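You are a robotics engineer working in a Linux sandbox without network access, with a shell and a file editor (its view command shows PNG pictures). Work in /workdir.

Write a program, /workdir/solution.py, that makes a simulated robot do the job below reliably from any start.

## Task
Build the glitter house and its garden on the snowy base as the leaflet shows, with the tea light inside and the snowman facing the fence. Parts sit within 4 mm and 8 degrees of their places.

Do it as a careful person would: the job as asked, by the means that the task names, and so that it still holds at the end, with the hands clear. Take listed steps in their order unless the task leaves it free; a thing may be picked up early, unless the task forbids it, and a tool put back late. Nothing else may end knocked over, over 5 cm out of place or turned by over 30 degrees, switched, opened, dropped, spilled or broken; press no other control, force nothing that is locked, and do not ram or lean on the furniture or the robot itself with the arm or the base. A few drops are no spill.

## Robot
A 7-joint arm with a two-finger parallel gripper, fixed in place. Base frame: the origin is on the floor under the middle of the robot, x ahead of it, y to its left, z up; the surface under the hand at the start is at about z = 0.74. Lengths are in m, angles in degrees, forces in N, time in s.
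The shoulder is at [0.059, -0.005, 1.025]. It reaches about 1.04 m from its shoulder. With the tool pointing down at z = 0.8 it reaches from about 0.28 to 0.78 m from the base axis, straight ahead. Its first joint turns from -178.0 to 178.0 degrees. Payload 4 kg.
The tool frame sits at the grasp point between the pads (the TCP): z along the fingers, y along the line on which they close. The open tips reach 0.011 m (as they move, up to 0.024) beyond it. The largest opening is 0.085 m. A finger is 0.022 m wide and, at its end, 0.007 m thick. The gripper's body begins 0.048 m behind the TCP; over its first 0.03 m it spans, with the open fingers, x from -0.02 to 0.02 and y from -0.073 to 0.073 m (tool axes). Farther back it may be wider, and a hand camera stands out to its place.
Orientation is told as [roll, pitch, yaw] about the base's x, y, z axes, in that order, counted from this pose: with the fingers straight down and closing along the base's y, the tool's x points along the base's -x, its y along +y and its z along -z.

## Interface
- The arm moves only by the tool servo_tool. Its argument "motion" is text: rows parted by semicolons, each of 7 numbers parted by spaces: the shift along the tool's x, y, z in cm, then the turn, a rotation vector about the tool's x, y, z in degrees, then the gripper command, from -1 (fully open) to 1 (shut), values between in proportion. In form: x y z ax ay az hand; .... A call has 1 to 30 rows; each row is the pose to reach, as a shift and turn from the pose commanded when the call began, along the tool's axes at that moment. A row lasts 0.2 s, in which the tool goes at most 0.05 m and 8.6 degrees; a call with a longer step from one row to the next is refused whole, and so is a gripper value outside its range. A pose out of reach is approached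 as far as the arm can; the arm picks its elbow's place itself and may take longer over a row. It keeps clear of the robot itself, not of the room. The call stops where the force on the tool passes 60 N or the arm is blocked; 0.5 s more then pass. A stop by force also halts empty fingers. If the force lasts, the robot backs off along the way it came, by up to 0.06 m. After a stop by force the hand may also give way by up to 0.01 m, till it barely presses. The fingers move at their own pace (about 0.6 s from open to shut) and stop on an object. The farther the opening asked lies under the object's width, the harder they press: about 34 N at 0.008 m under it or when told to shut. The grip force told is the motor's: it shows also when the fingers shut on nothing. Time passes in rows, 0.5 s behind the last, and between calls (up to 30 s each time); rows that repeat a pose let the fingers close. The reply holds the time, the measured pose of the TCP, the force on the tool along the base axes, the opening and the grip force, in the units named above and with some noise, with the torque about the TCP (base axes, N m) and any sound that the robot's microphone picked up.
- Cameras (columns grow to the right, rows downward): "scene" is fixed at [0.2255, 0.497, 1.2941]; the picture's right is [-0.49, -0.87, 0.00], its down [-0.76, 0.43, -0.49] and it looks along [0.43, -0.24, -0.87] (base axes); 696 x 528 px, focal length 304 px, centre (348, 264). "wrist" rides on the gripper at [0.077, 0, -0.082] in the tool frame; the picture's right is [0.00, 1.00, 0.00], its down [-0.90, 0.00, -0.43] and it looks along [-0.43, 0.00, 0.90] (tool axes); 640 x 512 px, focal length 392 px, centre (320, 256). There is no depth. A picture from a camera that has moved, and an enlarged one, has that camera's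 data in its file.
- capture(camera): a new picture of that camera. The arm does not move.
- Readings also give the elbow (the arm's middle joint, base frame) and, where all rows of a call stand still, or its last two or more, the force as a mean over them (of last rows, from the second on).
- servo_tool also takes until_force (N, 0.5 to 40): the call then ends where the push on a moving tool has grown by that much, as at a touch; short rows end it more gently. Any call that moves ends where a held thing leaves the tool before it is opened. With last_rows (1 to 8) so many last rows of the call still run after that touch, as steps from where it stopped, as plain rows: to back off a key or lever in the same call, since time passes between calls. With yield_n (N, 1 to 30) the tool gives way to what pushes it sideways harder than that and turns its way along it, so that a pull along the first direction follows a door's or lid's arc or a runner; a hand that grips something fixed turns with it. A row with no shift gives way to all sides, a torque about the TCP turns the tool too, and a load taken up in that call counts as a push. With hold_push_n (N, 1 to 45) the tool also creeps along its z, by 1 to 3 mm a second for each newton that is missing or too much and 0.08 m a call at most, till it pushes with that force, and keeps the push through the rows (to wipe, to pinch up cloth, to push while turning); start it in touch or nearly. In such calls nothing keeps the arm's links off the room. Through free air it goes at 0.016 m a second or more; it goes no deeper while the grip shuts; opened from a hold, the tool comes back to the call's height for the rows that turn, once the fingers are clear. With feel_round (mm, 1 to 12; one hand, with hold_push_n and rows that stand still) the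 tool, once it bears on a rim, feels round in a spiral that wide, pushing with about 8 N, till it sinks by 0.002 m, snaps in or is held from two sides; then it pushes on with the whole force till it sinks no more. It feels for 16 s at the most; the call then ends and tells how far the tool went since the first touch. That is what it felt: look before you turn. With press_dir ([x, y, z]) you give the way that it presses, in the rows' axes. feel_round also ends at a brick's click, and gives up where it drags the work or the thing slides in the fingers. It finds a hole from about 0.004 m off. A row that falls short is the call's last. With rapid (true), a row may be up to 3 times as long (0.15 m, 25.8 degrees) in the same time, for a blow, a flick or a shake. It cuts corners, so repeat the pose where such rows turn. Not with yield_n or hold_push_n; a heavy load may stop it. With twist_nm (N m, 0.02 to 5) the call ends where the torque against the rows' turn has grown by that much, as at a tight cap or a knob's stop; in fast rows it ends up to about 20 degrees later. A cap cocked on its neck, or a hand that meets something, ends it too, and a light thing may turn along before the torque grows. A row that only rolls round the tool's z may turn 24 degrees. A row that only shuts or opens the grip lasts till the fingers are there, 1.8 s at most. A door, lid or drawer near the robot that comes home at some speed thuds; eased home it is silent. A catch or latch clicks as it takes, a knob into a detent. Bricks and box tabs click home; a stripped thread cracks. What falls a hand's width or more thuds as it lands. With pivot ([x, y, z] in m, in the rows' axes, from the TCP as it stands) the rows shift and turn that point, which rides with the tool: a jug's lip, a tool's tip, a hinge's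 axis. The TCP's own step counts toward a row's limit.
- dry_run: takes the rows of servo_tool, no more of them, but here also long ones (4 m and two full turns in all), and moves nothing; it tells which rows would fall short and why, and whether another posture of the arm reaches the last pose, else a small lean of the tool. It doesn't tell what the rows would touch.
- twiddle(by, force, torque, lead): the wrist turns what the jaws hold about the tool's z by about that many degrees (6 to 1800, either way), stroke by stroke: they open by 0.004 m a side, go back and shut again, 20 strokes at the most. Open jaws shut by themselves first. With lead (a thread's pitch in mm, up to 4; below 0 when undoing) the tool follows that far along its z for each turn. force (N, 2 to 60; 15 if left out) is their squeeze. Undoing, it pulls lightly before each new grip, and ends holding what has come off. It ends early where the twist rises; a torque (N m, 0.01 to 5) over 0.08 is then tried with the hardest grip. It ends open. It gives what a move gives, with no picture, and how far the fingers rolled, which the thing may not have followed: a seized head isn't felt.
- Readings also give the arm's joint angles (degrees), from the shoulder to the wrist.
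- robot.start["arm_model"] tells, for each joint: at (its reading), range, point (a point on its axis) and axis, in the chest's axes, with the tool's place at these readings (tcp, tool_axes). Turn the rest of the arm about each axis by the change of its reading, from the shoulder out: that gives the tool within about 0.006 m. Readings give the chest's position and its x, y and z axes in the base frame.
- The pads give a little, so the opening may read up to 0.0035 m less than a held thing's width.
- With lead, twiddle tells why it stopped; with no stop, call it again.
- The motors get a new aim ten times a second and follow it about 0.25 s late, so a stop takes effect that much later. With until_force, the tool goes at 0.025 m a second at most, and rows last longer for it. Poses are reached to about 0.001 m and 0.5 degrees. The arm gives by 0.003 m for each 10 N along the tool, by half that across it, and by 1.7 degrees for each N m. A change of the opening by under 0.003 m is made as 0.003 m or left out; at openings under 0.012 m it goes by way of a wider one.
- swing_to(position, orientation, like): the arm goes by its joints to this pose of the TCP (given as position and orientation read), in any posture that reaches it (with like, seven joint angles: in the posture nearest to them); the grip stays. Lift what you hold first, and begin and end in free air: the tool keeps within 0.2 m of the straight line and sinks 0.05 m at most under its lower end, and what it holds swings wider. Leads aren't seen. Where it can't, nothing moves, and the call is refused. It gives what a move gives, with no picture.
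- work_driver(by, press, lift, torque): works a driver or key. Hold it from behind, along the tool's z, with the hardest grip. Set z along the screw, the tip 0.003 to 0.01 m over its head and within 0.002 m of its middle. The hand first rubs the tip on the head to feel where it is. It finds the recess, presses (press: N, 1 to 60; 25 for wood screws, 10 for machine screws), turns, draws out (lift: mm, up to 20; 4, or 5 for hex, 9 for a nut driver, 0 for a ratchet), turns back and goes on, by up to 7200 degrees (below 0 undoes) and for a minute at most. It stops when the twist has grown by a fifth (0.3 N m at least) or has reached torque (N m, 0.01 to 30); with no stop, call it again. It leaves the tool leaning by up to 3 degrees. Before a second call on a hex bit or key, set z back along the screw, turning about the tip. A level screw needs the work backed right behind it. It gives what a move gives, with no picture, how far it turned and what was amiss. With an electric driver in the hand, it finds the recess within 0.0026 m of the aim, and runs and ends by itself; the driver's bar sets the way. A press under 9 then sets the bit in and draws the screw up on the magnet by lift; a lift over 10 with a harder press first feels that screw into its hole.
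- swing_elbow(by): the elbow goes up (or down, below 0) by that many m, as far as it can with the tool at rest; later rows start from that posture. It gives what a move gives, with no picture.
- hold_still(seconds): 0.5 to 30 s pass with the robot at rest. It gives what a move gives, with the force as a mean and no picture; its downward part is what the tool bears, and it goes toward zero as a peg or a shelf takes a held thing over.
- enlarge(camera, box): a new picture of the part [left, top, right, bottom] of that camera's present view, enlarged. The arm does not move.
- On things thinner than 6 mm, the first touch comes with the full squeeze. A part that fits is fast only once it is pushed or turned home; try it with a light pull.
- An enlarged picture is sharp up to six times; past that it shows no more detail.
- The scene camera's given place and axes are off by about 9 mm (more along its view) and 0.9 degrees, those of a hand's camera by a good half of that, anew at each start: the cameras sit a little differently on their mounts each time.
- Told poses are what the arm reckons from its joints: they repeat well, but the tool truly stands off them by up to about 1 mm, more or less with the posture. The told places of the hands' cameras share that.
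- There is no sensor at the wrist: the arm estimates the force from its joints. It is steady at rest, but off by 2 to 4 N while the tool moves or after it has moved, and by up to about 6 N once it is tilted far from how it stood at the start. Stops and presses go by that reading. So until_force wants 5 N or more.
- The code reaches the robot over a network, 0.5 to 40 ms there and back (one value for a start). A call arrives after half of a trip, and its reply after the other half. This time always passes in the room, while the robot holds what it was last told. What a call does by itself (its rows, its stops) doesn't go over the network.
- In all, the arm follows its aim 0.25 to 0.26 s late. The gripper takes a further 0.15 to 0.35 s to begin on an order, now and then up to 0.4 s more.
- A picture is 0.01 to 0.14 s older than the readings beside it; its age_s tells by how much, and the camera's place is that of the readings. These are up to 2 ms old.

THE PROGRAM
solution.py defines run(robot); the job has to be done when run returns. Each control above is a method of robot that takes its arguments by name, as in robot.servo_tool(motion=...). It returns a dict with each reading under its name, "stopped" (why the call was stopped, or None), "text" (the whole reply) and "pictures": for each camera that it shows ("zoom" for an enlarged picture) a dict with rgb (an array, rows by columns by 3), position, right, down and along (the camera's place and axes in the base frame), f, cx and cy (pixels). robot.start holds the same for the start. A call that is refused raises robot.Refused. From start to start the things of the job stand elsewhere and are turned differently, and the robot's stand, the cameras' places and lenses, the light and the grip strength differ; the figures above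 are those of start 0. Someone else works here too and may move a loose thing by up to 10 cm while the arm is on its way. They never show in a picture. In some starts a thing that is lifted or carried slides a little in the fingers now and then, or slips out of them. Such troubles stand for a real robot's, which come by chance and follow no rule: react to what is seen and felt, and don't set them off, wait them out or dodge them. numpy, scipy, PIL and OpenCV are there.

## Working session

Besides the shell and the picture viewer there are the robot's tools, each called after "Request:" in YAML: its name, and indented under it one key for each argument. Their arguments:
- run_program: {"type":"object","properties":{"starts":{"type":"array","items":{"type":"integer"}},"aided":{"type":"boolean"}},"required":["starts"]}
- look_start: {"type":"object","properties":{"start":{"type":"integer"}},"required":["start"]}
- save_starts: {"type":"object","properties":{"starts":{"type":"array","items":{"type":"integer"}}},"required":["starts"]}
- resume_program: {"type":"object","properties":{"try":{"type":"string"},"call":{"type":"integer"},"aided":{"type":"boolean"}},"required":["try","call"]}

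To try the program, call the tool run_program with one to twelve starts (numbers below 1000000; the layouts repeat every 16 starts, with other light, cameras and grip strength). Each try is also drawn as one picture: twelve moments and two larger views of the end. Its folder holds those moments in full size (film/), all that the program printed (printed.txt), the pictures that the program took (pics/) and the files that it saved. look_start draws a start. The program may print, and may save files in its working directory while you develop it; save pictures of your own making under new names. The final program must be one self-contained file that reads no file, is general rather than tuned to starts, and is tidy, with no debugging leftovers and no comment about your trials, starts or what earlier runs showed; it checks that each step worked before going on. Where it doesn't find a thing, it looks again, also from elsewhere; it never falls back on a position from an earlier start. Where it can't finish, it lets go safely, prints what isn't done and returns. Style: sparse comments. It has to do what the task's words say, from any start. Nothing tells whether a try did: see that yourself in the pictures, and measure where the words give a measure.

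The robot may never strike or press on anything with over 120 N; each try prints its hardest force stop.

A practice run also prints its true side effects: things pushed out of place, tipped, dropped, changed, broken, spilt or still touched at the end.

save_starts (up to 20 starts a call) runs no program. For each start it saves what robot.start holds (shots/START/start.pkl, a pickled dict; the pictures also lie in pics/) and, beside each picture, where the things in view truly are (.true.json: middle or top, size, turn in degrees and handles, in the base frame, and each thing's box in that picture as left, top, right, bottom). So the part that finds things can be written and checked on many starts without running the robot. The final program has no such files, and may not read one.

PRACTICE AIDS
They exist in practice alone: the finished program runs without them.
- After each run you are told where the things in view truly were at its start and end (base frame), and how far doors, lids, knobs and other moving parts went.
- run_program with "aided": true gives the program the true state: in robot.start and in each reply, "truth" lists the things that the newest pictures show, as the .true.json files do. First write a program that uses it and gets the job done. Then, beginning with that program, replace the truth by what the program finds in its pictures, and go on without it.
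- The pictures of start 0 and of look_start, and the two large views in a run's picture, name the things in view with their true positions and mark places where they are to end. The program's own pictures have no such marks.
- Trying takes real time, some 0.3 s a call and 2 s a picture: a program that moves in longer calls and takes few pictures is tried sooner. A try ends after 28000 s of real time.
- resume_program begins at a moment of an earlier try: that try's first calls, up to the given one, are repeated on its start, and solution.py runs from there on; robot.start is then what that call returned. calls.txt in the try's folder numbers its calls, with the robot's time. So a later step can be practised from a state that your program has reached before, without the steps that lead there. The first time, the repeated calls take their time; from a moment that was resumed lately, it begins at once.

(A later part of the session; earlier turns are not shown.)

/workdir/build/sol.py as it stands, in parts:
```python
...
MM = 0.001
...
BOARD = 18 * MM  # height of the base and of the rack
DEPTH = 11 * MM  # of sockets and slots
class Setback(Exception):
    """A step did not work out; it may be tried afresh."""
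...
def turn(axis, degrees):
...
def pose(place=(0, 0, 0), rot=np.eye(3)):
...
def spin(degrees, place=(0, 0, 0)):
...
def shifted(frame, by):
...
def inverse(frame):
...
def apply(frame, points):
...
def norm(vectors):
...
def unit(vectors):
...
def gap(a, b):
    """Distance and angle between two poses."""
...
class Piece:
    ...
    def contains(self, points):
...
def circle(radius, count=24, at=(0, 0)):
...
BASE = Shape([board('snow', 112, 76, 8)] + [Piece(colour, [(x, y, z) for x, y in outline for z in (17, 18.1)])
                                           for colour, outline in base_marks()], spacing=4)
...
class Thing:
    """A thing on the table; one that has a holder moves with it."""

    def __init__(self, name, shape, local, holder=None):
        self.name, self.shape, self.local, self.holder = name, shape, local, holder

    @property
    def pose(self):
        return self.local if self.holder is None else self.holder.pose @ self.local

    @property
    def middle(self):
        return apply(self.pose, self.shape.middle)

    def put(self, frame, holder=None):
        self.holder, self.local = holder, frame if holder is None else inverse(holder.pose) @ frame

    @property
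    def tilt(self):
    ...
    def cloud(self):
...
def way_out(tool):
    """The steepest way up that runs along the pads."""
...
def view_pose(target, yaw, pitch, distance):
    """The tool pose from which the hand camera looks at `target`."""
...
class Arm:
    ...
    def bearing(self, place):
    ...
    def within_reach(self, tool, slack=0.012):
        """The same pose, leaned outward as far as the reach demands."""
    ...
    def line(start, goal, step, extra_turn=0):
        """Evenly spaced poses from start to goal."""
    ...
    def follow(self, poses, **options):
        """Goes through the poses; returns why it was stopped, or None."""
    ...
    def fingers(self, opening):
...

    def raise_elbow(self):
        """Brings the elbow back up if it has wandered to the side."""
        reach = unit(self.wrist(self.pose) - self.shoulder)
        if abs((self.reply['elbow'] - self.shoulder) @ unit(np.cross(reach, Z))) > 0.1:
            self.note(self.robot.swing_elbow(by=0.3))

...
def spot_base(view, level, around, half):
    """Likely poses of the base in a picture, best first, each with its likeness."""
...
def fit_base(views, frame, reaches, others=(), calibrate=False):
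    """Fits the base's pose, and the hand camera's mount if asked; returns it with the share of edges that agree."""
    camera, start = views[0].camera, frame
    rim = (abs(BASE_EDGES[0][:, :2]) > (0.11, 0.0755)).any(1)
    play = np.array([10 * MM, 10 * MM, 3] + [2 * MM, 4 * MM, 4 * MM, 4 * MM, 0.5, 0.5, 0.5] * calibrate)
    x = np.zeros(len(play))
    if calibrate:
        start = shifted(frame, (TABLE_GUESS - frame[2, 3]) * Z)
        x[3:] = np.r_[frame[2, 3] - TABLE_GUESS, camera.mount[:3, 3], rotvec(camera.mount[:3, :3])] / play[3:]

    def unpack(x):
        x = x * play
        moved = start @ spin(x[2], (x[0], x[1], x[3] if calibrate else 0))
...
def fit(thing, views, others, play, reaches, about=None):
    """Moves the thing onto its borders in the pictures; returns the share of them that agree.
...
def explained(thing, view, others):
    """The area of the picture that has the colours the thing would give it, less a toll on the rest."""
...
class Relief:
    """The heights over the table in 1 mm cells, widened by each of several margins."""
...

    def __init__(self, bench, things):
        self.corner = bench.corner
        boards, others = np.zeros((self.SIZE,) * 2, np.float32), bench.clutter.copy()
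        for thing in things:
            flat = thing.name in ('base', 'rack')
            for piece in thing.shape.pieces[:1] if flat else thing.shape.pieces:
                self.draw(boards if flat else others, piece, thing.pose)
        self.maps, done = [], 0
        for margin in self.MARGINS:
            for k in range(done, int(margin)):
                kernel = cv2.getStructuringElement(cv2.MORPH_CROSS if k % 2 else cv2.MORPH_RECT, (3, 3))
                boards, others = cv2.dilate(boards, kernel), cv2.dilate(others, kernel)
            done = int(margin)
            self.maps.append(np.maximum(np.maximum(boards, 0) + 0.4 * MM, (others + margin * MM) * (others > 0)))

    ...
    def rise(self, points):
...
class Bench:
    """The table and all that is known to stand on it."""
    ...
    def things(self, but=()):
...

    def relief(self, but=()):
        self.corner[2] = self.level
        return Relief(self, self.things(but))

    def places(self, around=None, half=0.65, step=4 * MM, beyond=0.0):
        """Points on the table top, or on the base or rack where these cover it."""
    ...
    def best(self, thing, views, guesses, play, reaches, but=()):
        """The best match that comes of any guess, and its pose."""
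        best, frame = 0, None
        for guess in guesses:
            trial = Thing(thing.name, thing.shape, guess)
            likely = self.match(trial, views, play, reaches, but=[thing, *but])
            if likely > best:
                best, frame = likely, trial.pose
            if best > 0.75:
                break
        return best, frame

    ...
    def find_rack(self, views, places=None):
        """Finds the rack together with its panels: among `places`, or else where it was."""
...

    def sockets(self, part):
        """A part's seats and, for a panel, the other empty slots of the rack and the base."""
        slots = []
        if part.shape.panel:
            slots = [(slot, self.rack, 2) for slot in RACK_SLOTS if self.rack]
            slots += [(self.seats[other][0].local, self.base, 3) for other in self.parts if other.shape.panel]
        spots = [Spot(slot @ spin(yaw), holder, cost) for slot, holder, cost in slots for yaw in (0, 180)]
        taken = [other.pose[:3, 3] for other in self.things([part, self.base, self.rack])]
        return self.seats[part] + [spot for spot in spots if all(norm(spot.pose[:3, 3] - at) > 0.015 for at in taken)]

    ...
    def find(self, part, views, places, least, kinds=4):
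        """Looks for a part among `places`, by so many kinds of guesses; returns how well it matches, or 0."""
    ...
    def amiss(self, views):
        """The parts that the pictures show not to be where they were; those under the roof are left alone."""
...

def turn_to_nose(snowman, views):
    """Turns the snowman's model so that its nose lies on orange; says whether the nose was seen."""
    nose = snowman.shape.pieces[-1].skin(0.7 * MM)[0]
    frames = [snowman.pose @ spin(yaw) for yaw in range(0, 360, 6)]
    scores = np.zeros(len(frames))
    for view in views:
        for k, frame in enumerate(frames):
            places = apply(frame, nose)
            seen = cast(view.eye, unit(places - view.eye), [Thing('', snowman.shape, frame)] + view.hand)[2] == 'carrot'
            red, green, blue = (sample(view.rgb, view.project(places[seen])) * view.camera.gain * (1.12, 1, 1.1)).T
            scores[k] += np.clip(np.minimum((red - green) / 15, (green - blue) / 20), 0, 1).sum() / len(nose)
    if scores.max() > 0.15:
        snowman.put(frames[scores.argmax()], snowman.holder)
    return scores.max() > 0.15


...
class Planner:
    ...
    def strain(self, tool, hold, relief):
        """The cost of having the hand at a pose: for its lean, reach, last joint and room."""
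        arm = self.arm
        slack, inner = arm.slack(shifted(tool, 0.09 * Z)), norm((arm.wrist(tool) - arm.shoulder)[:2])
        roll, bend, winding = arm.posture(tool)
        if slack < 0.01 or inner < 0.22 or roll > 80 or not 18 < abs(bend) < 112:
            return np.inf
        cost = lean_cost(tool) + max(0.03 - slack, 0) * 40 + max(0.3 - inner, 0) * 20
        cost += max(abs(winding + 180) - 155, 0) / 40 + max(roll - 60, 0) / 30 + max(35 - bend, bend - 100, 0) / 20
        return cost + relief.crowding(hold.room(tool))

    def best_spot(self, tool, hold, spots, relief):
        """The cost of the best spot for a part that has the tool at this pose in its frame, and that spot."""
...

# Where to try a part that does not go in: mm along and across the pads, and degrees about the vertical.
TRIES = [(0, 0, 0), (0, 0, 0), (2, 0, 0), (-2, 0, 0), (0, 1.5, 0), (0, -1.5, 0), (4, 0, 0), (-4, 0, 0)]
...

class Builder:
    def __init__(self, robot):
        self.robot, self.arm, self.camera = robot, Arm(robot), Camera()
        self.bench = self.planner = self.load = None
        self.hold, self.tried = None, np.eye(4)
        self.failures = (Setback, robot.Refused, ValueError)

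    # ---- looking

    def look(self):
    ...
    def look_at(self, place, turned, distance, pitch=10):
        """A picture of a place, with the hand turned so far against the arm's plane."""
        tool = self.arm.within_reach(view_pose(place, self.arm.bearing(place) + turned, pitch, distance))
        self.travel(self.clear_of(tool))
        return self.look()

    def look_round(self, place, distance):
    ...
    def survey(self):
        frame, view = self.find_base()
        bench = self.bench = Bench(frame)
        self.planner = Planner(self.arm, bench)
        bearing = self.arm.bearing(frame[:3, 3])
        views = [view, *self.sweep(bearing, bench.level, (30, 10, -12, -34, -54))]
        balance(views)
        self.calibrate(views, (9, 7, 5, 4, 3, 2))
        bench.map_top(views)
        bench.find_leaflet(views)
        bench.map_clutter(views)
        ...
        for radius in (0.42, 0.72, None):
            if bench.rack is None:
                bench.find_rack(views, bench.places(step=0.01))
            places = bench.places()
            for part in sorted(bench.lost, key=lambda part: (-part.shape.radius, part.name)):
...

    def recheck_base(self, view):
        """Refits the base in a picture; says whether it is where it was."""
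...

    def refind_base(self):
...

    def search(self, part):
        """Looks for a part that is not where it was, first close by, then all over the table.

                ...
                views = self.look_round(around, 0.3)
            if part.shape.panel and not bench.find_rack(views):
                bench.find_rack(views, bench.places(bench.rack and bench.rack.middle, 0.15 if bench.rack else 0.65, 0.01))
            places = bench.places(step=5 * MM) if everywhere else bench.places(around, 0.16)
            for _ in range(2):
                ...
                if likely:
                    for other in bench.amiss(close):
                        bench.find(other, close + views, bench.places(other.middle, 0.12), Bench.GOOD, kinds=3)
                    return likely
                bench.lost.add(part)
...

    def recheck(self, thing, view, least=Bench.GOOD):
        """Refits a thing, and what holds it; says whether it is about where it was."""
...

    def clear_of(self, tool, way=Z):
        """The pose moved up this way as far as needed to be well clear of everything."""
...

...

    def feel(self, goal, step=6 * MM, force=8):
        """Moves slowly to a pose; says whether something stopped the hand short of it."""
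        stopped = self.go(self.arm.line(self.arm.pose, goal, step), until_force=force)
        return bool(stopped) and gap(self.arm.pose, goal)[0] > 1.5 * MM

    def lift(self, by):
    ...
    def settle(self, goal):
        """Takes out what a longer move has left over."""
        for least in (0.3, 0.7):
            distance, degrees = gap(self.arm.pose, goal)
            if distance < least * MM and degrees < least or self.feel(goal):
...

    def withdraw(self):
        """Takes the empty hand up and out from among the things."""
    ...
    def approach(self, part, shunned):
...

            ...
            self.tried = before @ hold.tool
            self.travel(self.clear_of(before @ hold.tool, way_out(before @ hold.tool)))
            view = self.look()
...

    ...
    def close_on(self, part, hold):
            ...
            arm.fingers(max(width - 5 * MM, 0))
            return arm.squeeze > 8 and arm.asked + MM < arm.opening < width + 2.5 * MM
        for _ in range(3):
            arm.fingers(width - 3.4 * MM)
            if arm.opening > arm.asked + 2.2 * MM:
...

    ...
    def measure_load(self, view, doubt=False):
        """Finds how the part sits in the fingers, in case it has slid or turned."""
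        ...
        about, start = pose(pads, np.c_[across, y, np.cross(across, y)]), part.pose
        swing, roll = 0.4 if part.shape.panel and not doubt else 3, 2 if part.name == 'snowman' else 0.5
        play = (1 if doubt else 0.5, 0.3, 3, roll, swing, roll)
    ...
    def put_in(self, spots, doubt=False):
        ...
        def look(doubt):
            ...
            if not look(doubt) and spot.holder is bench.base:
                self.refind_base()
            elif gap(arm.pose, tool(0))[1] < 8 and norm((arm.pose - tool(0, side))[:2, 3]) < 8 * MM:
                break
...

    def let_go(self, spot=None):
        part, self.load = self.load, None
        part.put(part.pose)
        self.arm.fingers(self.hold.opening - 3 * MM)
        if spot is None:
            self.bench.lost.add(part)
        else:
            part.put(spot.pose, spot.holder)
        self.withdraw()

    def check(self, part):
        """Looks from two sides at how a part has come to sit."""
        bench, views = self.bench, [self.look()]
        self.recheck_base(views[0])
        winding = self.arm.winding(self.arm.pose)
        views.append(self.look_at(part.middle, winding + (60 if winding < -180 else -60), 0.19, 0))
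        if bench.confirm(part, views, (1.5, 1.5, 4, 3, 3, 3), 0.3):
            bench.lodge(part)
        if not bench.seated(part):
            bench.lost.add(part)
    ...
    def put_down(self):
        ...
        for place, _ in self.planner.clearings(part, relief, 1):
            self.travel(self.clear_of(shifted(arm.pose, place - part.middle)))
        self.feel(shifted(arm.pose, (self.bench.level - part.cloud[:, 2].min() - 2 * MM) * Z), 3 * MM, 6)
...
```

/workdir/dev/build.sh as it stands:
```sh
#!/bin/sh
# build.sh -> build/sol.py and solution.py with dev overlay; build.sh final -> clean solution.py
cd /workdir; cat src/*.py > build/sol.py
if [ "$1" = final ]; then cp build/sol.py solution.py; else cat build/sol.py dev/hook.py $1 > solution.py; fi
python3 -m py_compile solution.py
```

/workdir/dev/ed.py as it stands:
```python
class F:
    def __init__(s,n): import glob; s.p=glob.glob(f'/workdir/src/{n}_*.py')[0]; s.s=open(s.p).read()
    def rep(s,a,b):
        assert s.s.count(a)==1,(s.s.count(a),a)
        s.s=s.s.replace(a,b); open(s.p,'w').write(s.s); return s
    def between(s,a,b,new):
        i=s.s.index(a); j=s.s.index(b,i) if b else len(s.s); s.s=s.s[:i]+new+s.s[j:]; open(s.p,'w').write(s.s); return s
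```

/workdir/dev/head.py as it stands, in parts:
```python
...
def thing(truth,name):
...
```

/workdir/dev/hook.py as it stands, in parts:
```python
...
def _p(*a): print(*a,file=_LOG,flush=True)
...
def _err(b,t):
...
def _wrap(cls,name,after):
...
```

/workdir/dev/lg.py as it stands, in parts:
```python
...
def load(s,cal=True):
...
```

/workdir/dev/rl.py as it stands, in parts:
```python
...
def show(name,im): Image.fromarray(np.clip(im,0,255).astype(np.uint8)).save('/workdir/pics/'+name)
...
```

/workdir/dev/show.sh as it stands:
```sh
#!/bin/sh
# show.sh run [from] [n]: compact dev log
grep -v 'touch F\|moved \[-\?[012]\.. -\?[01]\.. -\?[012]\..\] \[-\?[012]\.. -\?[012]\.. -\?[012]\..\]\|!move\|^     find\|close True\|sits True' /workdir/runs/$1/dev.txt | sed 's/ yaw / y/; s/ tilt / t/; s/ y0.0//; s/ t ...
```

```bash
cd /workdir/dev; rm -rf src_b; cp -r ../src src_b; python3 - <<'E'
from ed import F
c=F('c')
c.rep("[2 * MM, 4 * MM, 4 * MM, 4 * MM, 0.5, 0.5, 0.5] * calibrate","[MM, 4 * MM, 4 * MM, 10 * MM, 0.5, 0.5, 0.5] * calibrate")
e=F('e')
e.rep('''    def __init__(self, bench, things):
        self.corner = bench.corner
        boards, others = np.zeros((self.SIZE,) * 2, np.float32), bench.clutter.copy()
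''','''    def __init__(self, bench, things, floor):
        self.corner = bench.corner
        boards, others = np.zeros((self.SIZE,) * 2, np.float32), np.maximum(bench.clutter, np.float32(floor))
''')
e.rep('''    def relief(self, but=()):
        self.corner[2] = self.level
        return Relief(self, self.things(but))
''','''    def relief(self, but=(), over=None):
        """With `over`, all is taken to be as high as what stands on that thing, for it may have been moved."""
        self.corner[2] = self.level
        tops = [thing.cloud[:, 2].max() for thing in self.things(but) if thing.holder is over is not None]
        return Relief(self, self.things(but), max(tops, default=self.level) - self.level)

    def buried(self, thing):
        """Whether a thing would reach into the table, or into the base beside its sockets."""
        points = apply(inverse(self.base.pose), thing.cloud)
        top = [piece.contains(np.c_[points[:, :2], np.full(len(points), BOARD - MM / 2)]) for piece in BASE.pieces]
        floor = top[0] * (BOARD - DEPTH * np.any(top[2:], axis=0))
        return np.mean(points[:, 2] < floor - 4 * MM) > 0.04
''')
e.rep("            if likely > best:\n                best, frame = likely, trial.pose","            if likely > best and not self.buried(trial):\n                best, frame = likely, trial.pose")
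g=F('g')
g.between("# Where to try a part","class Builder",'''# Where to try a part that does not go in: mm along the pads, and degrees about the vertical.
TRIES = [(0, 0), (0, 0), (3, 0), (-3, 0)]
SNOWMAN_TRIES = [(0, 0), (0, 5), (0, -5), (0, 10), (0, -10)]


''')
g.rep('''        tool = self.arm.within_reach(view_pose(place, self.arm.bearing(place) + turned, pitch, distance))
        self.travel(self.clear_of(tool))
''','''        self.travel(self.arm.within_reach(view_pose(place, self.arm.bearing(place) + turned, pitch, distance)))
''')
g.between("    def recheck_base(","    def search(",'''    def recheck_base(self, view, guess=None):
        """Refits the base in a picture; says whether it is about where it was, or where it is guessed to be."""
        bench, before = self.bench, self.bench.base.pose
        for reaches in ((4, 3, 2, 2), (10, 7, 5, 4, 3, 2)):
            bench.base.put(before if guess is None else guess)
            frame, share = fit_base([view], bench.base.pose, reaches, bench.things([bench.base]))
            if share > 0.45:
                bench.base.put(frame)
                return True
        bench.base.put(before)
        return False

    def refind(self, holder):
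        """Finds the base or the rack after it has been moved, and what it may have shoved aside."""
        bench, views, found = self.bench, [], False
        place, base = holder.middle, self.bench.base.pose
        for turned in (-270, -150, -30):
            views.append(self.look_at(place, turned, 0.42))
            if not found and holder is bench.base:
                guesses = spot_base(views[-1], bench.level, base[:2, 3], 0.25)
                found = any(self.recheck_base(views[-1], guess) for guess, _ in guesses)
        if not (self.review(views) if holder is bench.rack else found):
            raise Setback(f'the {holder.name} was not found again')
        if holder is bench.base and gap(base, holder.pose)[0] > 0.01:
            self.review(views)

    def review(self, views):
        """Follows up the rack and the parts that the pictures show to be amiss; says whether the rack was seen."""
        bench = self.bench
        seen = bench.rack is not None and (bench.find_rack(views) or
                                           bench.find_rack(views, bench.places(bench.rack.middle, 0.15, 0.01)))
        for part in bench.amiss(views):
            bench.find(part, views, bench.places(part.middle, 0.12), Bench.GOOD, kinds=3)
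        return seen

''')
g.rep('''            if part.shape.panel and not bench.find_rack(views):
                bench.find_rack(views, bench.places(bench.rack and bench.rack.middle, 0.15 if bench.rack else 0.65, 0.01))
''','''            if part.shape.panel:
                bench.track_rack(views)
''')
g.rep('''                    for other in bench.amiss(close):
                        bench.find(other, close + views, bench.places(other.middle, 0.12), Bench.GOOD, kinds=3)
''','''                    bench.track_parts(close + views)
''')
g.between("        if not (self.review(views) if","    def search(",'''        if not (bench.track_rack(views) if holder is bench.rack else found):
            raise Setback(f'the {holder.name} was not found again')
        if norm(holder.middle - place) > 0.01:
            bench.track_rack(views)
            bench.track_parts(views)

''')
g.rep('''        place, base = holder.middle, self.bench.base.pose
''','''        place = holder.middle
''').rep("spot_base(views[-1], bench.level, base[:2, 3], 0.25)","spot_base(views[-1], bench.level, place, 0.25)")
e=F('e')
e.rep('''    def sockets(self, part):''','''    def track_rack(self, views):
        if self.rack is None:
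            return self.find_rack(views, self.places(step=0.01))
        return self.find_rack(views) or self.find_rack(views, self.places(self.rack.middle, 0.15, 0.01))

    def sockets(self, part):''')
e.rep('''

def turn_to_nose(''','''
    def track_parts(self, views):
        for part in self.amiss(views):
            self.find(part, views, self.places(part.middle, 0.12), self.GOOD, kinds=3)


def turn_to_nose(''')
g=F('g')
g.rep("                bench.find_rack(views, bench.places(step=0.01))\n            places = bench.places()","                bench.track_rack(views)\n            places = bench.places()")
g.between("    def clear_of(","    def feel(",'''    def clear_of(self, tool, relief, way=Z):
        """The pose moved up this way as far as needed to be well clear of everything."""
        for _ in range(3):
            tool = shifted(tool, max(relief.rise(apply(tool, self.points())) + MM, 0) * way / way[2])
        return tool

    def go(self, poses, **options):
        """Follows poses; a stop is a setback unless it was asked for, and so is losing the load."""
        arm, part = self.arm, self.load
        stopped = arm.follow(poses, **options)
        if part is not None and ('left the tool' in (stopped or '') or not arm.holding):
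            arm.fingers(max(arm.opening - SOFT_SQUEEZE, 0) if part.shape.soft else arm.asked)
            if not arm.holding:
                part.put(part.pose)
                self.bench.lost.add(part)
                self.load = None
                raise Setback('it slipped out of the fingers')
        if stopped and not options:
            raise Setback(stopped)
        return stopped

    def travel(self, goal, way=Z, over=None):
        """Goes to a pose, or to above it where it is not well clear."""
        arm, relief = self.arm, self.bench.relief([self.load], over)
        route = self.planner.route(self.clear_of(goal, relief, way), self.points(), relief)
        self.go(route)
        arm.raise_elbow()
        if gap(arm.pose, route[-1])[0] > 8 * MM or gap(arm.pose, route[-1])[1] > 8:
            raise Setback('the arm fell short of a pose')

''')
g.rep('''        stopped = self.go(self.arm.line(self.arm.pose, goal, step), until_force=force)
        return bool(stopped) and gap(self.arm.pose, goal)[0] > 1.5 * MM
''','''        arm = self.arm
        poses = [arm.within_reach(p, 0.008) for p in arm.line(arm.pose, goal, step)]
        return bool(self.go(poses, until_force=force)) and gap(arm.pose, goal)[0] > 1.5 * MM
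''')
g.rep('''        for least in (0.3, 0.7):
''','''        goal = self.arm.within_reach(goal, 0.008)
        for least in (0.3, 0.7):
''')
g.rep('''        arm = self.arm
        self.go(arm.line(arm.pose, arm.within_reach(self.clear_of(arm.pose, way_out(arm.pose)), 0.008), 0.012))
''','''        arm = self.arm
        goal = self.clear_of(arm.pose, self.bench.relief([self.load]), way_out(arm.pose))
        self.go([arm.within_reach(p, 0.008) for p in arm.line(arm.pose, goal, 0.012)])
''')
g.rep("            self.travel(self.clear_of(before @ hold.tool, way_out(before @ hold.tool)))","            self.travel(self.tried, way_out(self.tried), over=part.holder)")
g.rep("width - 3.4 * MM","width - SOFT_SQUEEZE")
g.rep("return arm.squeeze > 8 and arm.asked + MM < arm.opening < width + 2.5 * MM","return arm.holding and arm.squeeze > 8 and arm.opening < width + 2.5 * MM")
g.rep("SNOWMAN_TRIES = [(0, 0), (0, 5), (0, -5), (0, 10), (0, -10)]\n","SNOWMAN_TRIES = [(0, 0), (0, 5), (0, -5), (0, 10), (0, -10)]\nSOFT_SQUEEZE = 3.4 * MM  # how far under a tree's width the fingers close\n")
g.between("        swing, roll = 0.4 if","    def let_go(",'''        roll = 2 if part.name == 'snowman' else 0.4

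        def trial(down, swung, loose):
            part.put(shifted(about, -down * MM * Z) @ pose(rot=turn(Y, swung)) @ inverse(about) @ start, self.arm)
            play = (1, 0.3, 3, roll, 4, roll) if loose else (0.3, 0.3, 3, roll, 0.4, roll)
            return fit(part, [view], others, play, (7, 4, 3, 2, 1.5), about), explained(part, view, others), part.local

        share, area, local = trial(0, 0, False)
        for loose, swings in ((False, [0]), (True, [0, -12, 12, -30, 30, -55, 55])):
            if share < (0.55 if loose else 0.7) or doubt:
                best = max((trial(down, swung, loose) for down in (0, 8) for swung in swings),
                           key=lambda result: result[0] * result[1])
                if best[0] > max(share + 0.03, 0.5) and best[1] > 1.02 * area + 12:
                    share, area, local = best
        part.local = local
        if share < 0.3:
            part.put(start, self.arm)

    def look_down(self, spot, doubt=False):
        """Measures the load; says whether the spot is still where it was."""
        view = self.look()
        self.measure_load(view, doubt)
        return spot.holder is None or self.recheck(spot.holder, view)

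    def over(self, spot, height, aside=0, yaw=0):
        """The tool pose that has the load so high over a spot."""
        middle = apply(spot.pose, self.load.shape.middle * Z)
        return spin(yaw, middle + height * Z + aside) @ shifted(spot.pose, -middle) @ inverse(self.load.local)

    def bring(self, spots, doubt):
        """Carries the load to just over the best of the spots; returns that spot."""
        arm, part, bench = self.arm, self.load, self.bench
        for _ in range(5):
            spot = self.planner.best_spot(inverse(part.local), self.hold, spots, bench.relief([part]))[1]
            if spot is None:
                raise Setback('there is no room for the hand')
            side = bench.base.pose[:3, :3] @ spot.side
            before = self.over(spot, DEPTH + 0.012, side)
            self.travel(before, over=spot.holder)
            if self.look_down(spot, doubt):
                distance, degrees = gap(before, self.over(spot, DEPTH + 0.012, side))
                if distance > 0.012 or degrees > 8:
                    continue
                height = arm.pose[2, 3] - self.over(spot, 0)[2, 3]
                if height < DEPTH + 0.022:
                    return spot
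                self.settle(self.over(spot, height, side))
                if self.feel(self.over(spot, DEPTH + 0.008, side)):
                    self.lift(0.008)
                if self.look_down(spot):
                    return spot
            self.refind(spot.holder)
        raise Setback('its place does not stay put')

    def wiggle(self):
        """Presses the load lightly and moves it round a little, to free it from the rim of a socket."""
        foot = self.load.pose[:3, 3]
        start, around = shifted(self.arm.pose, -foot), np.vstack([circle(1.4 * MM, 6)] * 2 + [(0, 0)])
        self.go([spin(2 * np.sin(k * np.pi / 2), foot + (*at, -1.5 * MM)) @ start for k, at in enumerate(around)])

    def feel_round(self):
        down = -Z @ self.arm.pose[:3, :3]
        self.go([self.arm.pose] * 2, hold_push_n=9, feel_round=3, press_dir=down.tolist())

    def put_in(self, spots, doubt=False):
        """Takes the load to the best of the spots and works it in by feel; returns that spot."""
        arm, part = self.arm, self.load
        for along, yaw in SNOWMAN_TRIES if part.name == 'snowman' else TRIES:
            spot = self.bring(spots, doubt)
            aside = unit(np.cross(arm.pose[:3, 1], Z)) * along * MM
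            self.settle(self.over(spot, DEPTH + 3 * MM, aside, yaw))
            goal = self.over(spot, -MM, aside, yaw)
            for remedy in (self.wiggle, self.feel_round, None):
                self.feel(goal, 1.5 * MM, 6 if part.shape.soft else 8)
                in_place = self.look_down(spot)
                height = arm.pose[2, 3] - self.over(spot, 0)[2, 3]
                if height < 4.5 * MM:
                    return spot
                if remedy is None or not in_place or spot.holder is None or height > DEPTH + 3 * MM:
                    break
                remedy()
                goal = shifted(arm.pose, (self.over(spot, -MM)[2, 3] - arm.pose[2, 3]) * Z)
            self.lift(max(DEPTH + 8 * MM - height, 5 * MM))
            doubt = True
        raise Setback('it does not go in')

''')
g.between("    def let_go(","    def check(",'''    def let_go(self, spot=None):
        part, self.load = self.load, None
        part.put(part.pose)
        self.arm.fingers(self.hold.opening - 3 * MM)
        if spot is not None:
            part.put(spot.pose, spot.holder)
        self.withdraw()
        if spot is None:
            self.bench.lost.add(part)

''')
g.rep('''        bench, views = self.bench, [self.look()]
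        self.recheck_base(views[0])
        winding = self.arm.winding(self.arm.pose)
        views.append(self.look_at(part.middle, winding + (60 if winding < -180 else -60), 0.19, 0))
''','''        bench, views = self.bench, [self.look()]
        winding = self.arm.winding(self.arm.pose)
        views.append(self.look_at(part.middle, winding + (60 if winding < -180 else -60), 0.19, 0))
        if not any([self.recheck_base(view) for view in views]):
            self.refind(bench.base)
            views = self.look_round(part.middle, 0.19)
''')
g.rep("self.travel(self.clear_of(shifted(arm.pose, place - part.middle)))","self.travel(shifted(arm.pose, place - part.middle))")
g.rep("            self.refind_base()\n        for part in bench.amiss","            self.refind(bench.base)\n        for part in bench.amiss")
b=F('b')
b.rep('''    def raise_elbow(self):''','''    @property
    def holding(self):
        return self.opening > self.asked + MM

    def raise_elbow(self):''')
E
cd ..; grep -n "refind_base\|clear_of" src/*.py; dev/build.sh
```

```text
src/g_job.py:174:    def clear_of(self, tool, relief, way=Z):
src/g_job.py:198:        route = self.planner.route(self.clear_of(goal, relief, way), self.points(), relief)
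src/g_job.py:224:        goal = self.clear_of(arm.pose, self.bench.relief([self.load]), way_out(arm.pose))
```

```bash
cd /workdir; python3 - <<'E'
s=open('dev/hook.py').read()
s=s.replace("_Q=[0]\n","""_Q=[0]
for _n in ('wiggle','feel_round'): _wrap(Builder,_n,lambda s,o,t,_n=_n:_p(f'   {_n} #{s.robot.n}'))
_wrap(Builder,'refind',lambda s,o,t,h:_p(f'   refound {h.name} #{s.robot.n}',_err(s,h)))
""")
open('dev/hook.py','w').write(s)
E
cat > dev/brief.sh <<'E'
#!/bin/sh
# brief.sh run-prefix: only the unusual lines of each run
for d in /workdir/runs/$1*/; do b=$(basename $d); echo "== $b"; /workdir/dev/show.sh $b 1 2000 | awk '/^[a-z]/{h=$0; if($0~/^(survey|end|GIVE)/||$0!~/to seat|^inspected/||$4<0.5&&$4>0||$5<0.5&&$5>0)print; next} /^   in #/{if($(NF-1)>2.5||$NF>2.5)print substr(h,1,12),$0; next} {print substr(h,1,12),$0}' | head -n ${2:-30}; done
E
chmod +x dev/brief.sh; dev/build.sh
```

```text
(no output)
```

Request:
run_program:
  starts: [200,201,203,204]
  aided: true

```text
start 200: the program ran to its end; ended at 772 s after 457 calls; force stops 0; side effects: none; picture: runs/019_start200/film.png
truly, at the start (base frame, m): snowy base middle [0.309, 0.338, 0.749], turned 36.0 degrees; picket fence middle [0.124, 0.437, 0.765], turned -57.0 degrees; picket fence middle [0.163, 0.462, 0.765], turned -57.0 degrees; low wall middle [0.202, 0.487, 0.774], turned -57.0 degrees; low wall middle [0.24, 0.512, 0.774], turned -57.0 degrees; door gable middle [0.279, 0.537, 0.792], turned -57.0 degrees; window gable middle [0.317, 0.562, 0.792], turned -57.0 degrees; battery tea light middle [0.507, 0.348, 0.76], turned 154.0 degrees; green tree middle [0.4, 0.21, 0.785], turned -97.0 degrees; gold tree middle [0.349, 0.127, 0.777], turned -123.0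 degrees; blue tree middle [0.532, 0.289, 0.77], turned -6.0 degrees; snowman figure middle [0.494, 0.241, 0.77], turned 105.0 degrees; model lamp post middle [0.488, 0.093, 0.775], turned -78.0 degrees; tiny present middle [0.495, 0.14, 0.754], turned 130.0 degrees; red roof middle [0.622, 0.193, 0.774], turned -139.0 degrees; wall stand middle [0.221, 0.499, 0.749], turned -57.0 degrees
truly, at the end (base frame, m): snowy base middle [0.247, 0.358, 0.749], turned 37.0 degrees; picket fence middle [0.299, 0.325, 0.765], turned -143.0 degrees; picket fence middle [0.223, 0.269, 0.765], turned -143.0 degrees; low wall middle [0.234, 0.385, 0.774], turned -53.0 degrees; green tree middle [0.263, 0.431, 0.791], turned -59.0 degrees; gold tree middle [0.313, 0.418, 0.783], turned -87.0 degrees; blue tree middle [0.146, 0.34, 0.776], turned -150.0 degrees; snowman figure middle [0.29, 0.368, 0.776], turned 35.0 degrees; model lamp post middle [0.186, 0.293, 0.781], turned -11.0 degrees; tiny present middle [0.346, 0.37, 0.76], turned -144.0 degrees; red roof middle [0.209, 0.366, 0.83], turned -143.0 degrees; wall stand middle [0.216, 0.496, 0.749], turned -57.0 degrees; glitter house leaflet middle [0.575, 0.515, 0.873], turned -46.0 degrees
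fence: there is no room for the hand
fence: there is no room for the hand
The house and its garden are built.

start 201: the program ran to its end; ended at 788 s after 452 calls; force stops 0; side effects: none; picture: runs/019_start201/film.png
truly, at the start (base frame, m): snowy base middle [0.585, 0.162, 0.749], turned -2.0 degrees; picket fence middle [0.479, 0.326, 0.765], turned -80.0 degrees; picket fence middle [0.524, 0.334, 0.765], turned -80.0 degrees; low wall middle [0.569, 0.342, 0.774], turned -80.0 degrees; low wall middle [0.615, 0.35, 0.774], turned -80.0 degrees; door gable middle [0.66, 0.359, 0.792], turned -80.0 degrees; window gable middle [0.705, 0.367, 0.792], turned -80.0 degrees; battery tea light middle [0.564, -0.141, 0.76], turned -1.0 degrees; green tree middle [0.525, -0.206, 0.785], turned -41.0 degrees; gold tree middle [0.555, -0.028, 0.777], turned 115.0 degrees; blue tree middle [0.653, -0.212, 0.77], turned -36.0 degrees; snowman figure middle [0.654, -0.128, 0.77], turned -36.0 degrees; model lamp post middle [0.659, -0.033, 0.775], turned 170.0 degrees; tiny present middle [0.44, -0.211, 0.754], turned 52.0 degrees; red roof middle [0.752, -0.162, 0.774], turned -77.0 degrees; wall stand middle [0.592, 0.346, 0.749], turned -80.0 degrees
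truly, at the end (base frame, m): snowy base middle [0.58, 0.16, 0.749], turned -1.0 degrees; picket fence middle [0.601, 0.102, 0.765], turned 179.0 degrees; picket fence middle [0.508, 0.104, 0.765], turned -1.0 degrees; door gable middle [0.555, 0.159, 0.792], turned -1.0 degrees; green tree middle [0.637, 0.207, 0.791], turned 18.0 degrees; gold tree middle [0.669, 0.166, 0.783], turned 129.0 degrees; blue tree middle [0.489, 0.208, 0.776], turned -99.0 degrees; snowman figure middle [0.62, 0.142, 0.776], turned 0.0 degrees; model lamp post middle [0.492, 0.146, 0.781], turned -162.0 degrees; tiny present middle [0.666, 0.109, 0.76], turned -1.0 degrees; red roof middle [0.556, 0.188, 0.83], turned 178.0 degrees; wall stand middle [0.59, 0.345, 0.749], turned -80.0 degrees; glitter house leaflet middle [0.854, 0.143, 0.873], turned -91.0 degrees
window gable: the arm fell short of a pose
The house and its garden are built.

start 203: the program ran to its end; ended at 660 s after 385 calls; force stops 0; side effects: none; picture: runs/019_start203/film.png
truly, at the start (base frame, m): snowy base middle [0.505, 0.473, 0.749], turned -29.0 degrees; picket fence middle [0.233, 0.531, 0.765], turned -48.0 degrees; picket fence middle [0.267, 0.562, 0.765], turned -48.0 degrees; low wall middle [0.301, 0.593, 0.774], turned -48.0 degrees; low wall middle [0.335, 0.624, 0.774], turned -48.0 degrees; door gable middle [0.369, 0.655, 0.792], turned -48.0 degrees; window gable middle [0.403, 0.686, 0.792], turned -48.0 degrees; battery tea light middle [0.423, 0.295, 0.76], turned 154.0 degrees; green tree middle [0.694, 0.193, 0.785], turned -164.0 degrees; gold tree middle [0.598, 0.183, 0.777], turned -114.0 degrees; blue tree middle [0.522, 0.182, 0.77], turned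 -46.0 degrees; snowman figure middle [0.498, 0.235, 0.77], turned -165.0 degrees; model lamp post middle [0.391, 0.368, 0.775], turned -7.0 degrees; tiny present middle [0.582, 0.099, 0.754], turned 81.0 degrees; red roof middle [0.718, 0.336, 0.774], turned -51.0 degrees; wall stand middle [0.318, 0.608, 0.749], turned -48.0 degrees
truly, at the end (base frame, m): snowy base middle [0.507, 0.474, 0.749], turned -29.0 degrees; picket fence middle [0.499, 0.412, 0.765], turned -28.0 degrees; picket fence middle [0.417, 0.457, 0.765], turned -29.0 degrees; door gable middle [0.484, 0.484, 0.792], turned -29.0 degrees; green tree middle [0.579, 0.488, 0.791], turned -128.0 degrees; gold tree middle [0.588, 0.439, 0.783], turned -68.0 degrees; blue tree middle [0.448, 0.558, 0.776], turned -89.0 degrees; snowman figure middle [0.533, 0.438, 0.776], turned -29.0 degrees; model lamp post middle [0.422, 0.502, 0.781], turned -36.0 degrees; tiny present middle [0.559, 0.389, 0.76], turned -29.0 degrees; red roof middle [0.499, 0.51, 0.83], turned -29.0 degrees; glitter house leaflet middle [0.678, 0.614, 0.873], turned -44.0 degrees; wall stand middle [0.318, 0.608, 0.749], turned -48.0 degrees
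The house and its garden are built.

start 204: the program ran to its end; ended at 622 s after 373 calls; force stops 0; side effects: none; picture: runs/019_start204/film.png
truly, at the start (base frame, m): snowy base middle [0.349, 0.395, 0.749], turned 133.0 degrees; picket fence middle [0.138, 0.492, 0.765], turned -52.0 degrees; picket fence middle [0.174, 0.521, 0.765], turned -52.0 degrees; low wall middle [0.21, 0.549, 0.774], turned -52.0 degrees; low wall middle [0.246, 0.577, 0.774], turned -52.0 degrees; door gable middle [0.283, 0.606, 0.792], turned -52.0 degrees; window gable middle [0.319, 0.634, 0.792], turned -52.0 degrees; battery tea light middle [0.559, 0.415, 0.76], turned -54.0 degrees; green tree middle [0.49, 0.287, 0.785], turned 60.0 degrees; gold tree middle [0.687, 0.265, 0.777], turned 152.0 degrees; blue tree middle [0.425, 0.234, 0.77], turned -42.0 degrees; snowman figure middle [0.482, 0.163, 0.77], turned -4.0 degrees; model lamp post middle [0.524, 0.251, 0.775], turned 68.0 degrees; tiny present middle [0.577, 0.165, 0.754], turned 157.0 degrees; red roof middle [0.598, 0.323, 0.774], turned -48.0 degrees; white snowman panel middle [0.639, 0.031, 0.793], turned -45.0 degrees
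truly, at the end (base frame, m): snowy base middle [0.349, 0.395, 0.749], turned 133.0 degrees; picket fence middle [0.377, 0.451, 0.765], turned 133.0 degrees; picket fence middle [0.441, 0.383, 0.765], turned -47.0 degrees; green tree middle [0.276, 0.403, 0.791], turned -3.0 degrees; gold tree middle [0.284, 0.455, 0.783], turned -166.0 degrees; blue tree middle [0.379, 0.297, 0.776], turned -29.0 degrees; snowman figure middle [0.335, 0.437, 0.776], turned 131.0 degrees; model lamp post middle [0.421, 0.342, 0.781], turned 81.0 degrees; tiny present middle [0.328, 0.492, 0.76], turned 43.0 degrees; red roof middle [0.346, 0.358, 0.83], turned -47.0 degrees; wall stand middle [0.23, 0.563, 0.749], turned -52.0 degrees; glitter house leaflet middle [0.596, 0.625, 0.873], turned -45.0 degrees
The house and its garden are built.
```

```bash
cd /workdir; dev/brief.sh 019
```

```text
== 019_start200
survey #19 18s mount [3.8 -3.5 -4.9] lost [] leaflet True [0.6 0.3 0.4] y0.4
tea light #2    base? #37 [61.6 -19.7 0.4] y-0.6
tea light #2    base? #41 [61.6 -19.7 0.4] y-0.6
tea light #2    refound base #47 [0.8 -0.3 0.4] y-0.2
window gable    in #79 off 2.8 0.1
low wall #87    load #96 s 0.77/0.77 moved [-0.0 1.1 -3.4] [0.7 0.0 0.0] err [0.1 -0.7 -4.0] y0.4 t0.9/1
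low wall #87    load #99 s 0.89/0.89 moved [0.1 -0.5 3.9] [-0.3 -0.0 -0.0] err [0.4 -0.2 0.3] y0.4 t0.5/1
door gable #132 q 0.45 to seat [0.1 -0.9 0.8] y-0.3
blue tree #1    base? #199 [-0.1 -0.1 0.4] y-0.3
present #255    wiggle #272
fence #329 q    !put_in: there is no room for the hand
fence #350 q 0.48 to seat [-0.6 0.8 0.3] y-0.2
fence #350 q    !put_in: there is no room for the hand
fence #350 q    confirm fails fence #373 0.41
fence #350 q    search #395 q 0.74 at [-10 133 25] [0.3 0.3 0.3] y0.1
end #457 sim 772s real 677ss
== 019_start201
survey #19 19s mount [-6.0 0.9 1.6] lost [] leaflet True [-0.3 -0.3 0.5] y-0.1
tea light #2    in #38 off 2.6 0.2
window gable    !put_in: the arm fell short of a pose
window gable    wiggle #66
window gable       #69 STOP stopped in row 2: it sank and bears again, or is held from two sides;  F [-0.7 0.7 1.8]
window gable    feel_round #69
window gable    in #71 lean 30 off 3.8 1.6
window gable    wiggle #91
window gable    feel_round #94
window gable    wiggle #108
window gable    feel_round #111
window gable    load #116 s 0.92/0.93 moved [-0.2 -1.1 -3.0] [-0.5 0.1 0.2] err [0.9 0.2 6.4] y-0.8 t0.4/1
window gable    wiggle #125
window gable    feel_round #128
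window gable    in #130 lean 2 off 4.2 0.5
low wall #13    wiggle #155
present #313    wiggle #331
snowman #341    wiggle #358
fence #391 q    load #402 s 0.91/0.91 moved [0.5 -0.4 -5.2] [0.0 -0.3 -0.1] err [-0.1 1.0 2.2] y-0.4 t0.5/0
fence #391 q    wiggle #409
end #452 sim 788s real 742ss
== 019_start203
survey #19 17s mount [1.1 -8.3 -7.0] lost [] leaflet True [1.4 -0.4 -0.4]
low wall #66    wiggle #84
low wall #94    wiggle #111
low wall #94       #114 STOP stopped in row 2: it sank and bears again, or is held from two sides;  F [-0.7 -0.3 2.1]
low wall #94    feel_round #114
door gable #124 q 0.46 lean 20 to seat [1.3 -0.7 0.0] y0.2
blue tree #1    base? #189 [1.1 -0.4 -0.4] y-0.1
green tree #    load #238 s 0.40/0.59 moved [-37.3 0.0 6.2] [-0.0 59.3 -0.6] err [3.1 -0.8 -17.6] t59.2/0
green tree #    wiggle #239
green tree #    feel_round #242
green tree #    in #244 lean 10 off 19.1 58.9
present #252    wiggle #269
snowman #278    base? #295 [1.1 -1.1 -0.4] y0.2
end #385 sim 660s real 623ss
== 019_start204
survey #19 18s mount [1.6 0.1 12.6] lost [] leaflet True [0.2 -0.4 0.1] y0.1
low wall #67    wiggle #85
present #238    wiggle #256
fence #339 q 0.49 to seat [0.5 -0.6 0.1] y0.3
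fence #339 q    load #349 s 0.94/0.94 moved [-0.1 0.3 -4.2] [-0.1 0.0 -0.2] err [-1.6 1.3 -4.5] y-0.0 t0.5/0
fence #339 q    in #357 off 4.2 0.2
end #373 sim 622s real 553ss
```

```bash
cd /workdir; sed -n '/^window gable/,/^low wall/p' runs/019_start201/dev.txt | cut -c1-135 | head -48; cd dev; python3 calls.py 019_start201 52 58 "window"; python3 - <<'E'
import pickle
C=pickle.load(open('/workdir/runs/019_start201/calls.pkl','rb'))
for c in C[50:58]: print(c[0],c[1],c[2]['orientation'],c[2]['joint angles'],c[4][:80])
E
```

```text
window gable #45 t=94 q 0.83 lean 30 grip [0 0 74] to seat [0.3 -0.9 0.9] yaw 0.7 tilt 0.0/0
   close True q 0.65 0.0/2.9/3.0 37.0N [0.5 -0.9 -0.1] yaw -0.1 tilt 0.0/0
   !put_in: the arm fell short of a pose
   !move: the arm fell short of a pose
   load #57 s 0.94/0.94 moved [0.1 0.4 -0.3] [0.4 -0.0 0.8] err [0.1 1.6 3.6] yaw 1.1 tilt 0.2/1
   load #61 s 0.93/0.93 moved [0.1 0.1 0.3] [0.3 -0.0 0.5] err [0.1 1.5 3.3] yaw 1.2 tilt 0.3/1
      #64 touch F [-1.7 3.9 3.1]
   load #65 s 0.86/0.86 moved [-0.0 0.1 -0.7] [0.1 -0.0 0.3] err [-0.1 1.9 3.0] yaw 1.4 tilt 0.3/1
   wiggle #66
      #67 touch F [-0.8 1.9 2.6]
   load #68 s 0.85/0.85 moved [0.0 0.0 0.1] [-0.1 -0.0 0.1] err [0.1 1.4 3.0] yaw 1.3 tilt 0.3/1
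      #69 STOP stopped in row 2: it sank and bears again, or is held from two sides;  F [-0.7 0.7 1.8]
   feel_round #69
   load #71 s 0.93/0.93 moved [0.0 -0.0 -0.1] [-0.0 -0.0 0.1] err [0.3 1.5 2.8] yaw 1.8 tilt 0.3/1
   in #71 lean 30 off 3.8 1.6
window gable #75 t=141 q 0.65 lean 0 grip [0 0 74] to seat [-0.5 -0.6 0.9] yaw 0.2 tilt 0.0/0
   close True q 0.72 0.0/2.9/3.0 36.5N [0.4 -0.6 -0.1] yaw -0.5 tilt 0.0/0
   load #84 s 0.92/0.92 moved [-0.1 0.3 -2.5] [0.5 0.0 0.0] err [-0.7 0.9 16.1] yaw 0.6 tilt 0.6/0
   load #87 s 0.92/0.92 moved [-0.1 0.2 -1.3] [0.2 0.0 0.0] err [-0.3 0.2 15.0] yaw 0.2 tilt 0.1/1
      #89 touch F [-1.0 -0.3 2.7]
   load #90 s 0.92/0.92 moved [-0.1 0.3 -1.1] [0.2 0.0 -0.1] err [-0.3 0.7 13.4] yaw 0.5 tilt 0.5/0
   wiggle #91
      #92 touch F [-0.5 1.3 0.1]
   load #93 s 0.91/0.91 moved [-0.1 0.8 0.3] [0.4 0.0 -0.0] err [-0.2 0.7 13.5] yaw 0.1 tilt 0.7/0
   feel_round #94
      #95 touch F [1.5 0.2 1.8]
   load #96 s 0.91/0.91 moved [-0.1 0.7 -1.6] [0.6 0.1 -0.0] err [-0.2 0.9 11.3] yaw 0.2 tilt 1.5/1
   load #99 s 0.91/0.94 moved [-0.1 -0.2 -0.6] [-0.1 0.1 -0.2] err [-0.3 0.9 11.1] yaw 0.2 tilt 0.1/0
   load #103 s 0.91/0.91 moved [-0.1 -0.4 -0.9] [-0.2 0.0 0.1] err [-0.7 -0.5 10.1] yaw 0.4 tilt 0.5/1
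      #106 touch F [-0.3 0.2 1.6]
   load #107 s 0.89/0.89 moved [-0.1 0.1 -0.4] [0.0 0.1 -0.1] err [0.2 0.5 9.4] yaw -0.2 tilt 0.1/1
   wiggle #108
      #109 touch F [-1.0 1.3 2.2]
   load #110 s 0.88/0.88 moved [-0.1 -0.0 -0.6] [-0.0 0.0 -0.1] err [-0.3 -0.2 8.8] yaw -0.5 tilt 0.3/0
   feel_round #111
      #112 touch F [-1.7 -0.2 1.2]
   load #113 s 0.88/0.88 moved [-0.2 1.3 0.7] [0.6 0.1 -0.6] err [-0.1 0.7 8.7] yaw -0.6 tilt 1.0/1
   load #116 s 0.92/0.93 moved [-0.2 -1.1 -3.0] [-0.5 0.1 0.2] err [0.9 0.2 6.4] yaw -0.8 tilt 0.4/1
   load #120 s 0.94/0.94 moved [-0.1 -0.3 -0.1] [-0.3 0.1 0.2] err [0.6 -0.1 6.6] yaw -0.2 tilt 0.3/1
      #123 touch F [-1.0 1.1 -0.6]
   load #124 s 0.92/0.92 moved [-0.0 -0.1 -1.0] [-0.0 0.0 0.2] err [-1.4 0.3 4.9] yaw 0.1 tilt 0.3/2
   wiggle #125
      #126 touch F [-0.8 0.4 2.2]
   load #127 s 0.90/0.90 moved [-0.1 0.4 0.6] [0.1 0.0 -0.1] err [-1.6 0.2 5.7] yaw -0.2 tilt 0.7/1
   feel_round #128
      #129 touch F [-1.2 2.7 2.7]
   load #130 s 0.89/0.89 moved [-0.1 -0.3 -0.6] [-0.2 0.1 0.1] err [-0.4 -0.1 4.1] yaw -0.3 tilt 0.1/1
   in #130 lean 2 off 4.2 0.5
52 servo 102.4 [707.0, 357.7, 851.3] [0.3, 0.2, -2.4] 2.9 36.6  ([705, 366, 808], 0, 0.091) 
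53 servo 107.2 [603.3, 253.9, 944.0] [-1.2, 1.4, 2.6] 2.9 36.9  ([599, 255, 900], 7, 0.091) 
54 servo 108.6 [577.2, 227.3, 942.6] [-0.6, 0.8, -0.1] 2.9 36.6  ([569, 228, 899], 2, 0.091) 
55 servo 113.4 [533.2, 200.3, 894.3] [-1.6, 1.4, 2.5] 3.2 36.7  ([533, 191, 847], 1, 0.091) 
56 servo 114.7 [529.4, 198.9, 889.9] [-0.6, 2.3, 1.8] 3.2 36.2  ([529, 189, 843], 1, 0.091) 
57 captu None None None None None  ([529, 189, 843], 1, 0.091) 
58 servo 115.7 [529.5, 198.9, 889.6] [-0.7, 1.0, 1.2] 3.2 36.5  ([529, 189, 843], 1, 0.091) 
51 servo_tool [0.1, -30.2, 100.8] [13.3, 71.9, -16.1, 29.4, -15.1, 76.0, -93.9] 
52 servo_tool [0.1, -30.2, 100.8] [13.4, 71.1, -16.0, 28.2, -15.1, 77.8, -94.6] 
53 servo_tool [-0.4, -23.7, 159.1] [14.7, 64.2, -15.4, 23.5, -3.0, 110.1, -45.1] 
54 servo_tool [0.2, -28.2, 173.2] [14.9, 65.7, -15.6, 22.4, 0.2, 117.4, -31.3] 
55 servo_tool [1.3, -28.4, -96.9] [26.9, 49.8, -18.0, 67.5, 33.1, 87.5, 33.7] 
56 servo_tool [-0.2, -29.9, -91.6] [27.5, 49.9, -18.4, 69.0, 34.9, 87.1, 36.5] 
57 capture None None 
58 servo_tool [-0.3, -29.9, -92.7] [27.5, 50.2, -18.3, 68.4, 34.4, 87.5, 36.0] 
```

```bash
cd /workdir/dev; grep "load #\(23[0-9]\|24[0-9]\)" ../runs/019_start203/dev.txt | cut -c1-130; grep "load #\(34[0-9]\|35[0-9]\)" ../runs/019_start204/dev.txt | cut -c1-130; H=100 S=2 C=3 python3 h3.py 019_start203:235 019_start203:238 019_start204:349 019_start204:352 019_start201:85 019_start201:90
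```

```text
   load #230 s 0.82/0.82 moved [0.4 -0.2 -0.5] [0.3 -0.2 -0.0] err [1.6 -0.9 -0.9] yaw 0.0 tilt 0.5/1
   load #234 s 0.56/0.56 moved [0.3 0.2 -0.3] [0.2 -0.2 -0.0] err [1.0 -0.3 -1.1] yaw 0.0 tilt 0.5/0
   load #238 s 0.40/0.59 moved [-37.3 0.0 6.2] [-0.0 59.3 -0.6] err [3.1 -0.8 -17.6] yaw 0.0 tilt 59.2/0
   load #241 s 0.50/0.55 moved [-0.0 -0.1 -0.8] [-0.0 0.0 0.0] err [3.5 -0.9 -18.6] yaw 0.0 tilt 59.5/0
   load #244 s 0.42/0.50 moved [0.0 0.3 0.7] [0.1 0.0 -0.2] err [2.2 -0.1 -19.0] yaw 0.0 tilt 58.9/1
   load #349 s 0.94/0.94 moved [-0.1 0.3 -4.2] [-0.1 0.0 -0.2] err [-1.6 1.3 -4.5] yaw -0.0 tilt 0.5/0
   load #353 s 0.93/0.93 moved [0.0 0.1 0.9] [-0.1 0.0 -0.0] err [-1.6 0.8 -3.2] yaw 0.1 tilt 0.2/0
   load #357 s 0.91/0.91 moved [-0.0 0.1 -0.7] [-0.0 0.0 -0.0] err [-1.7 1.5 -3.8] yaw 0.0 tilt 0.2/0
```

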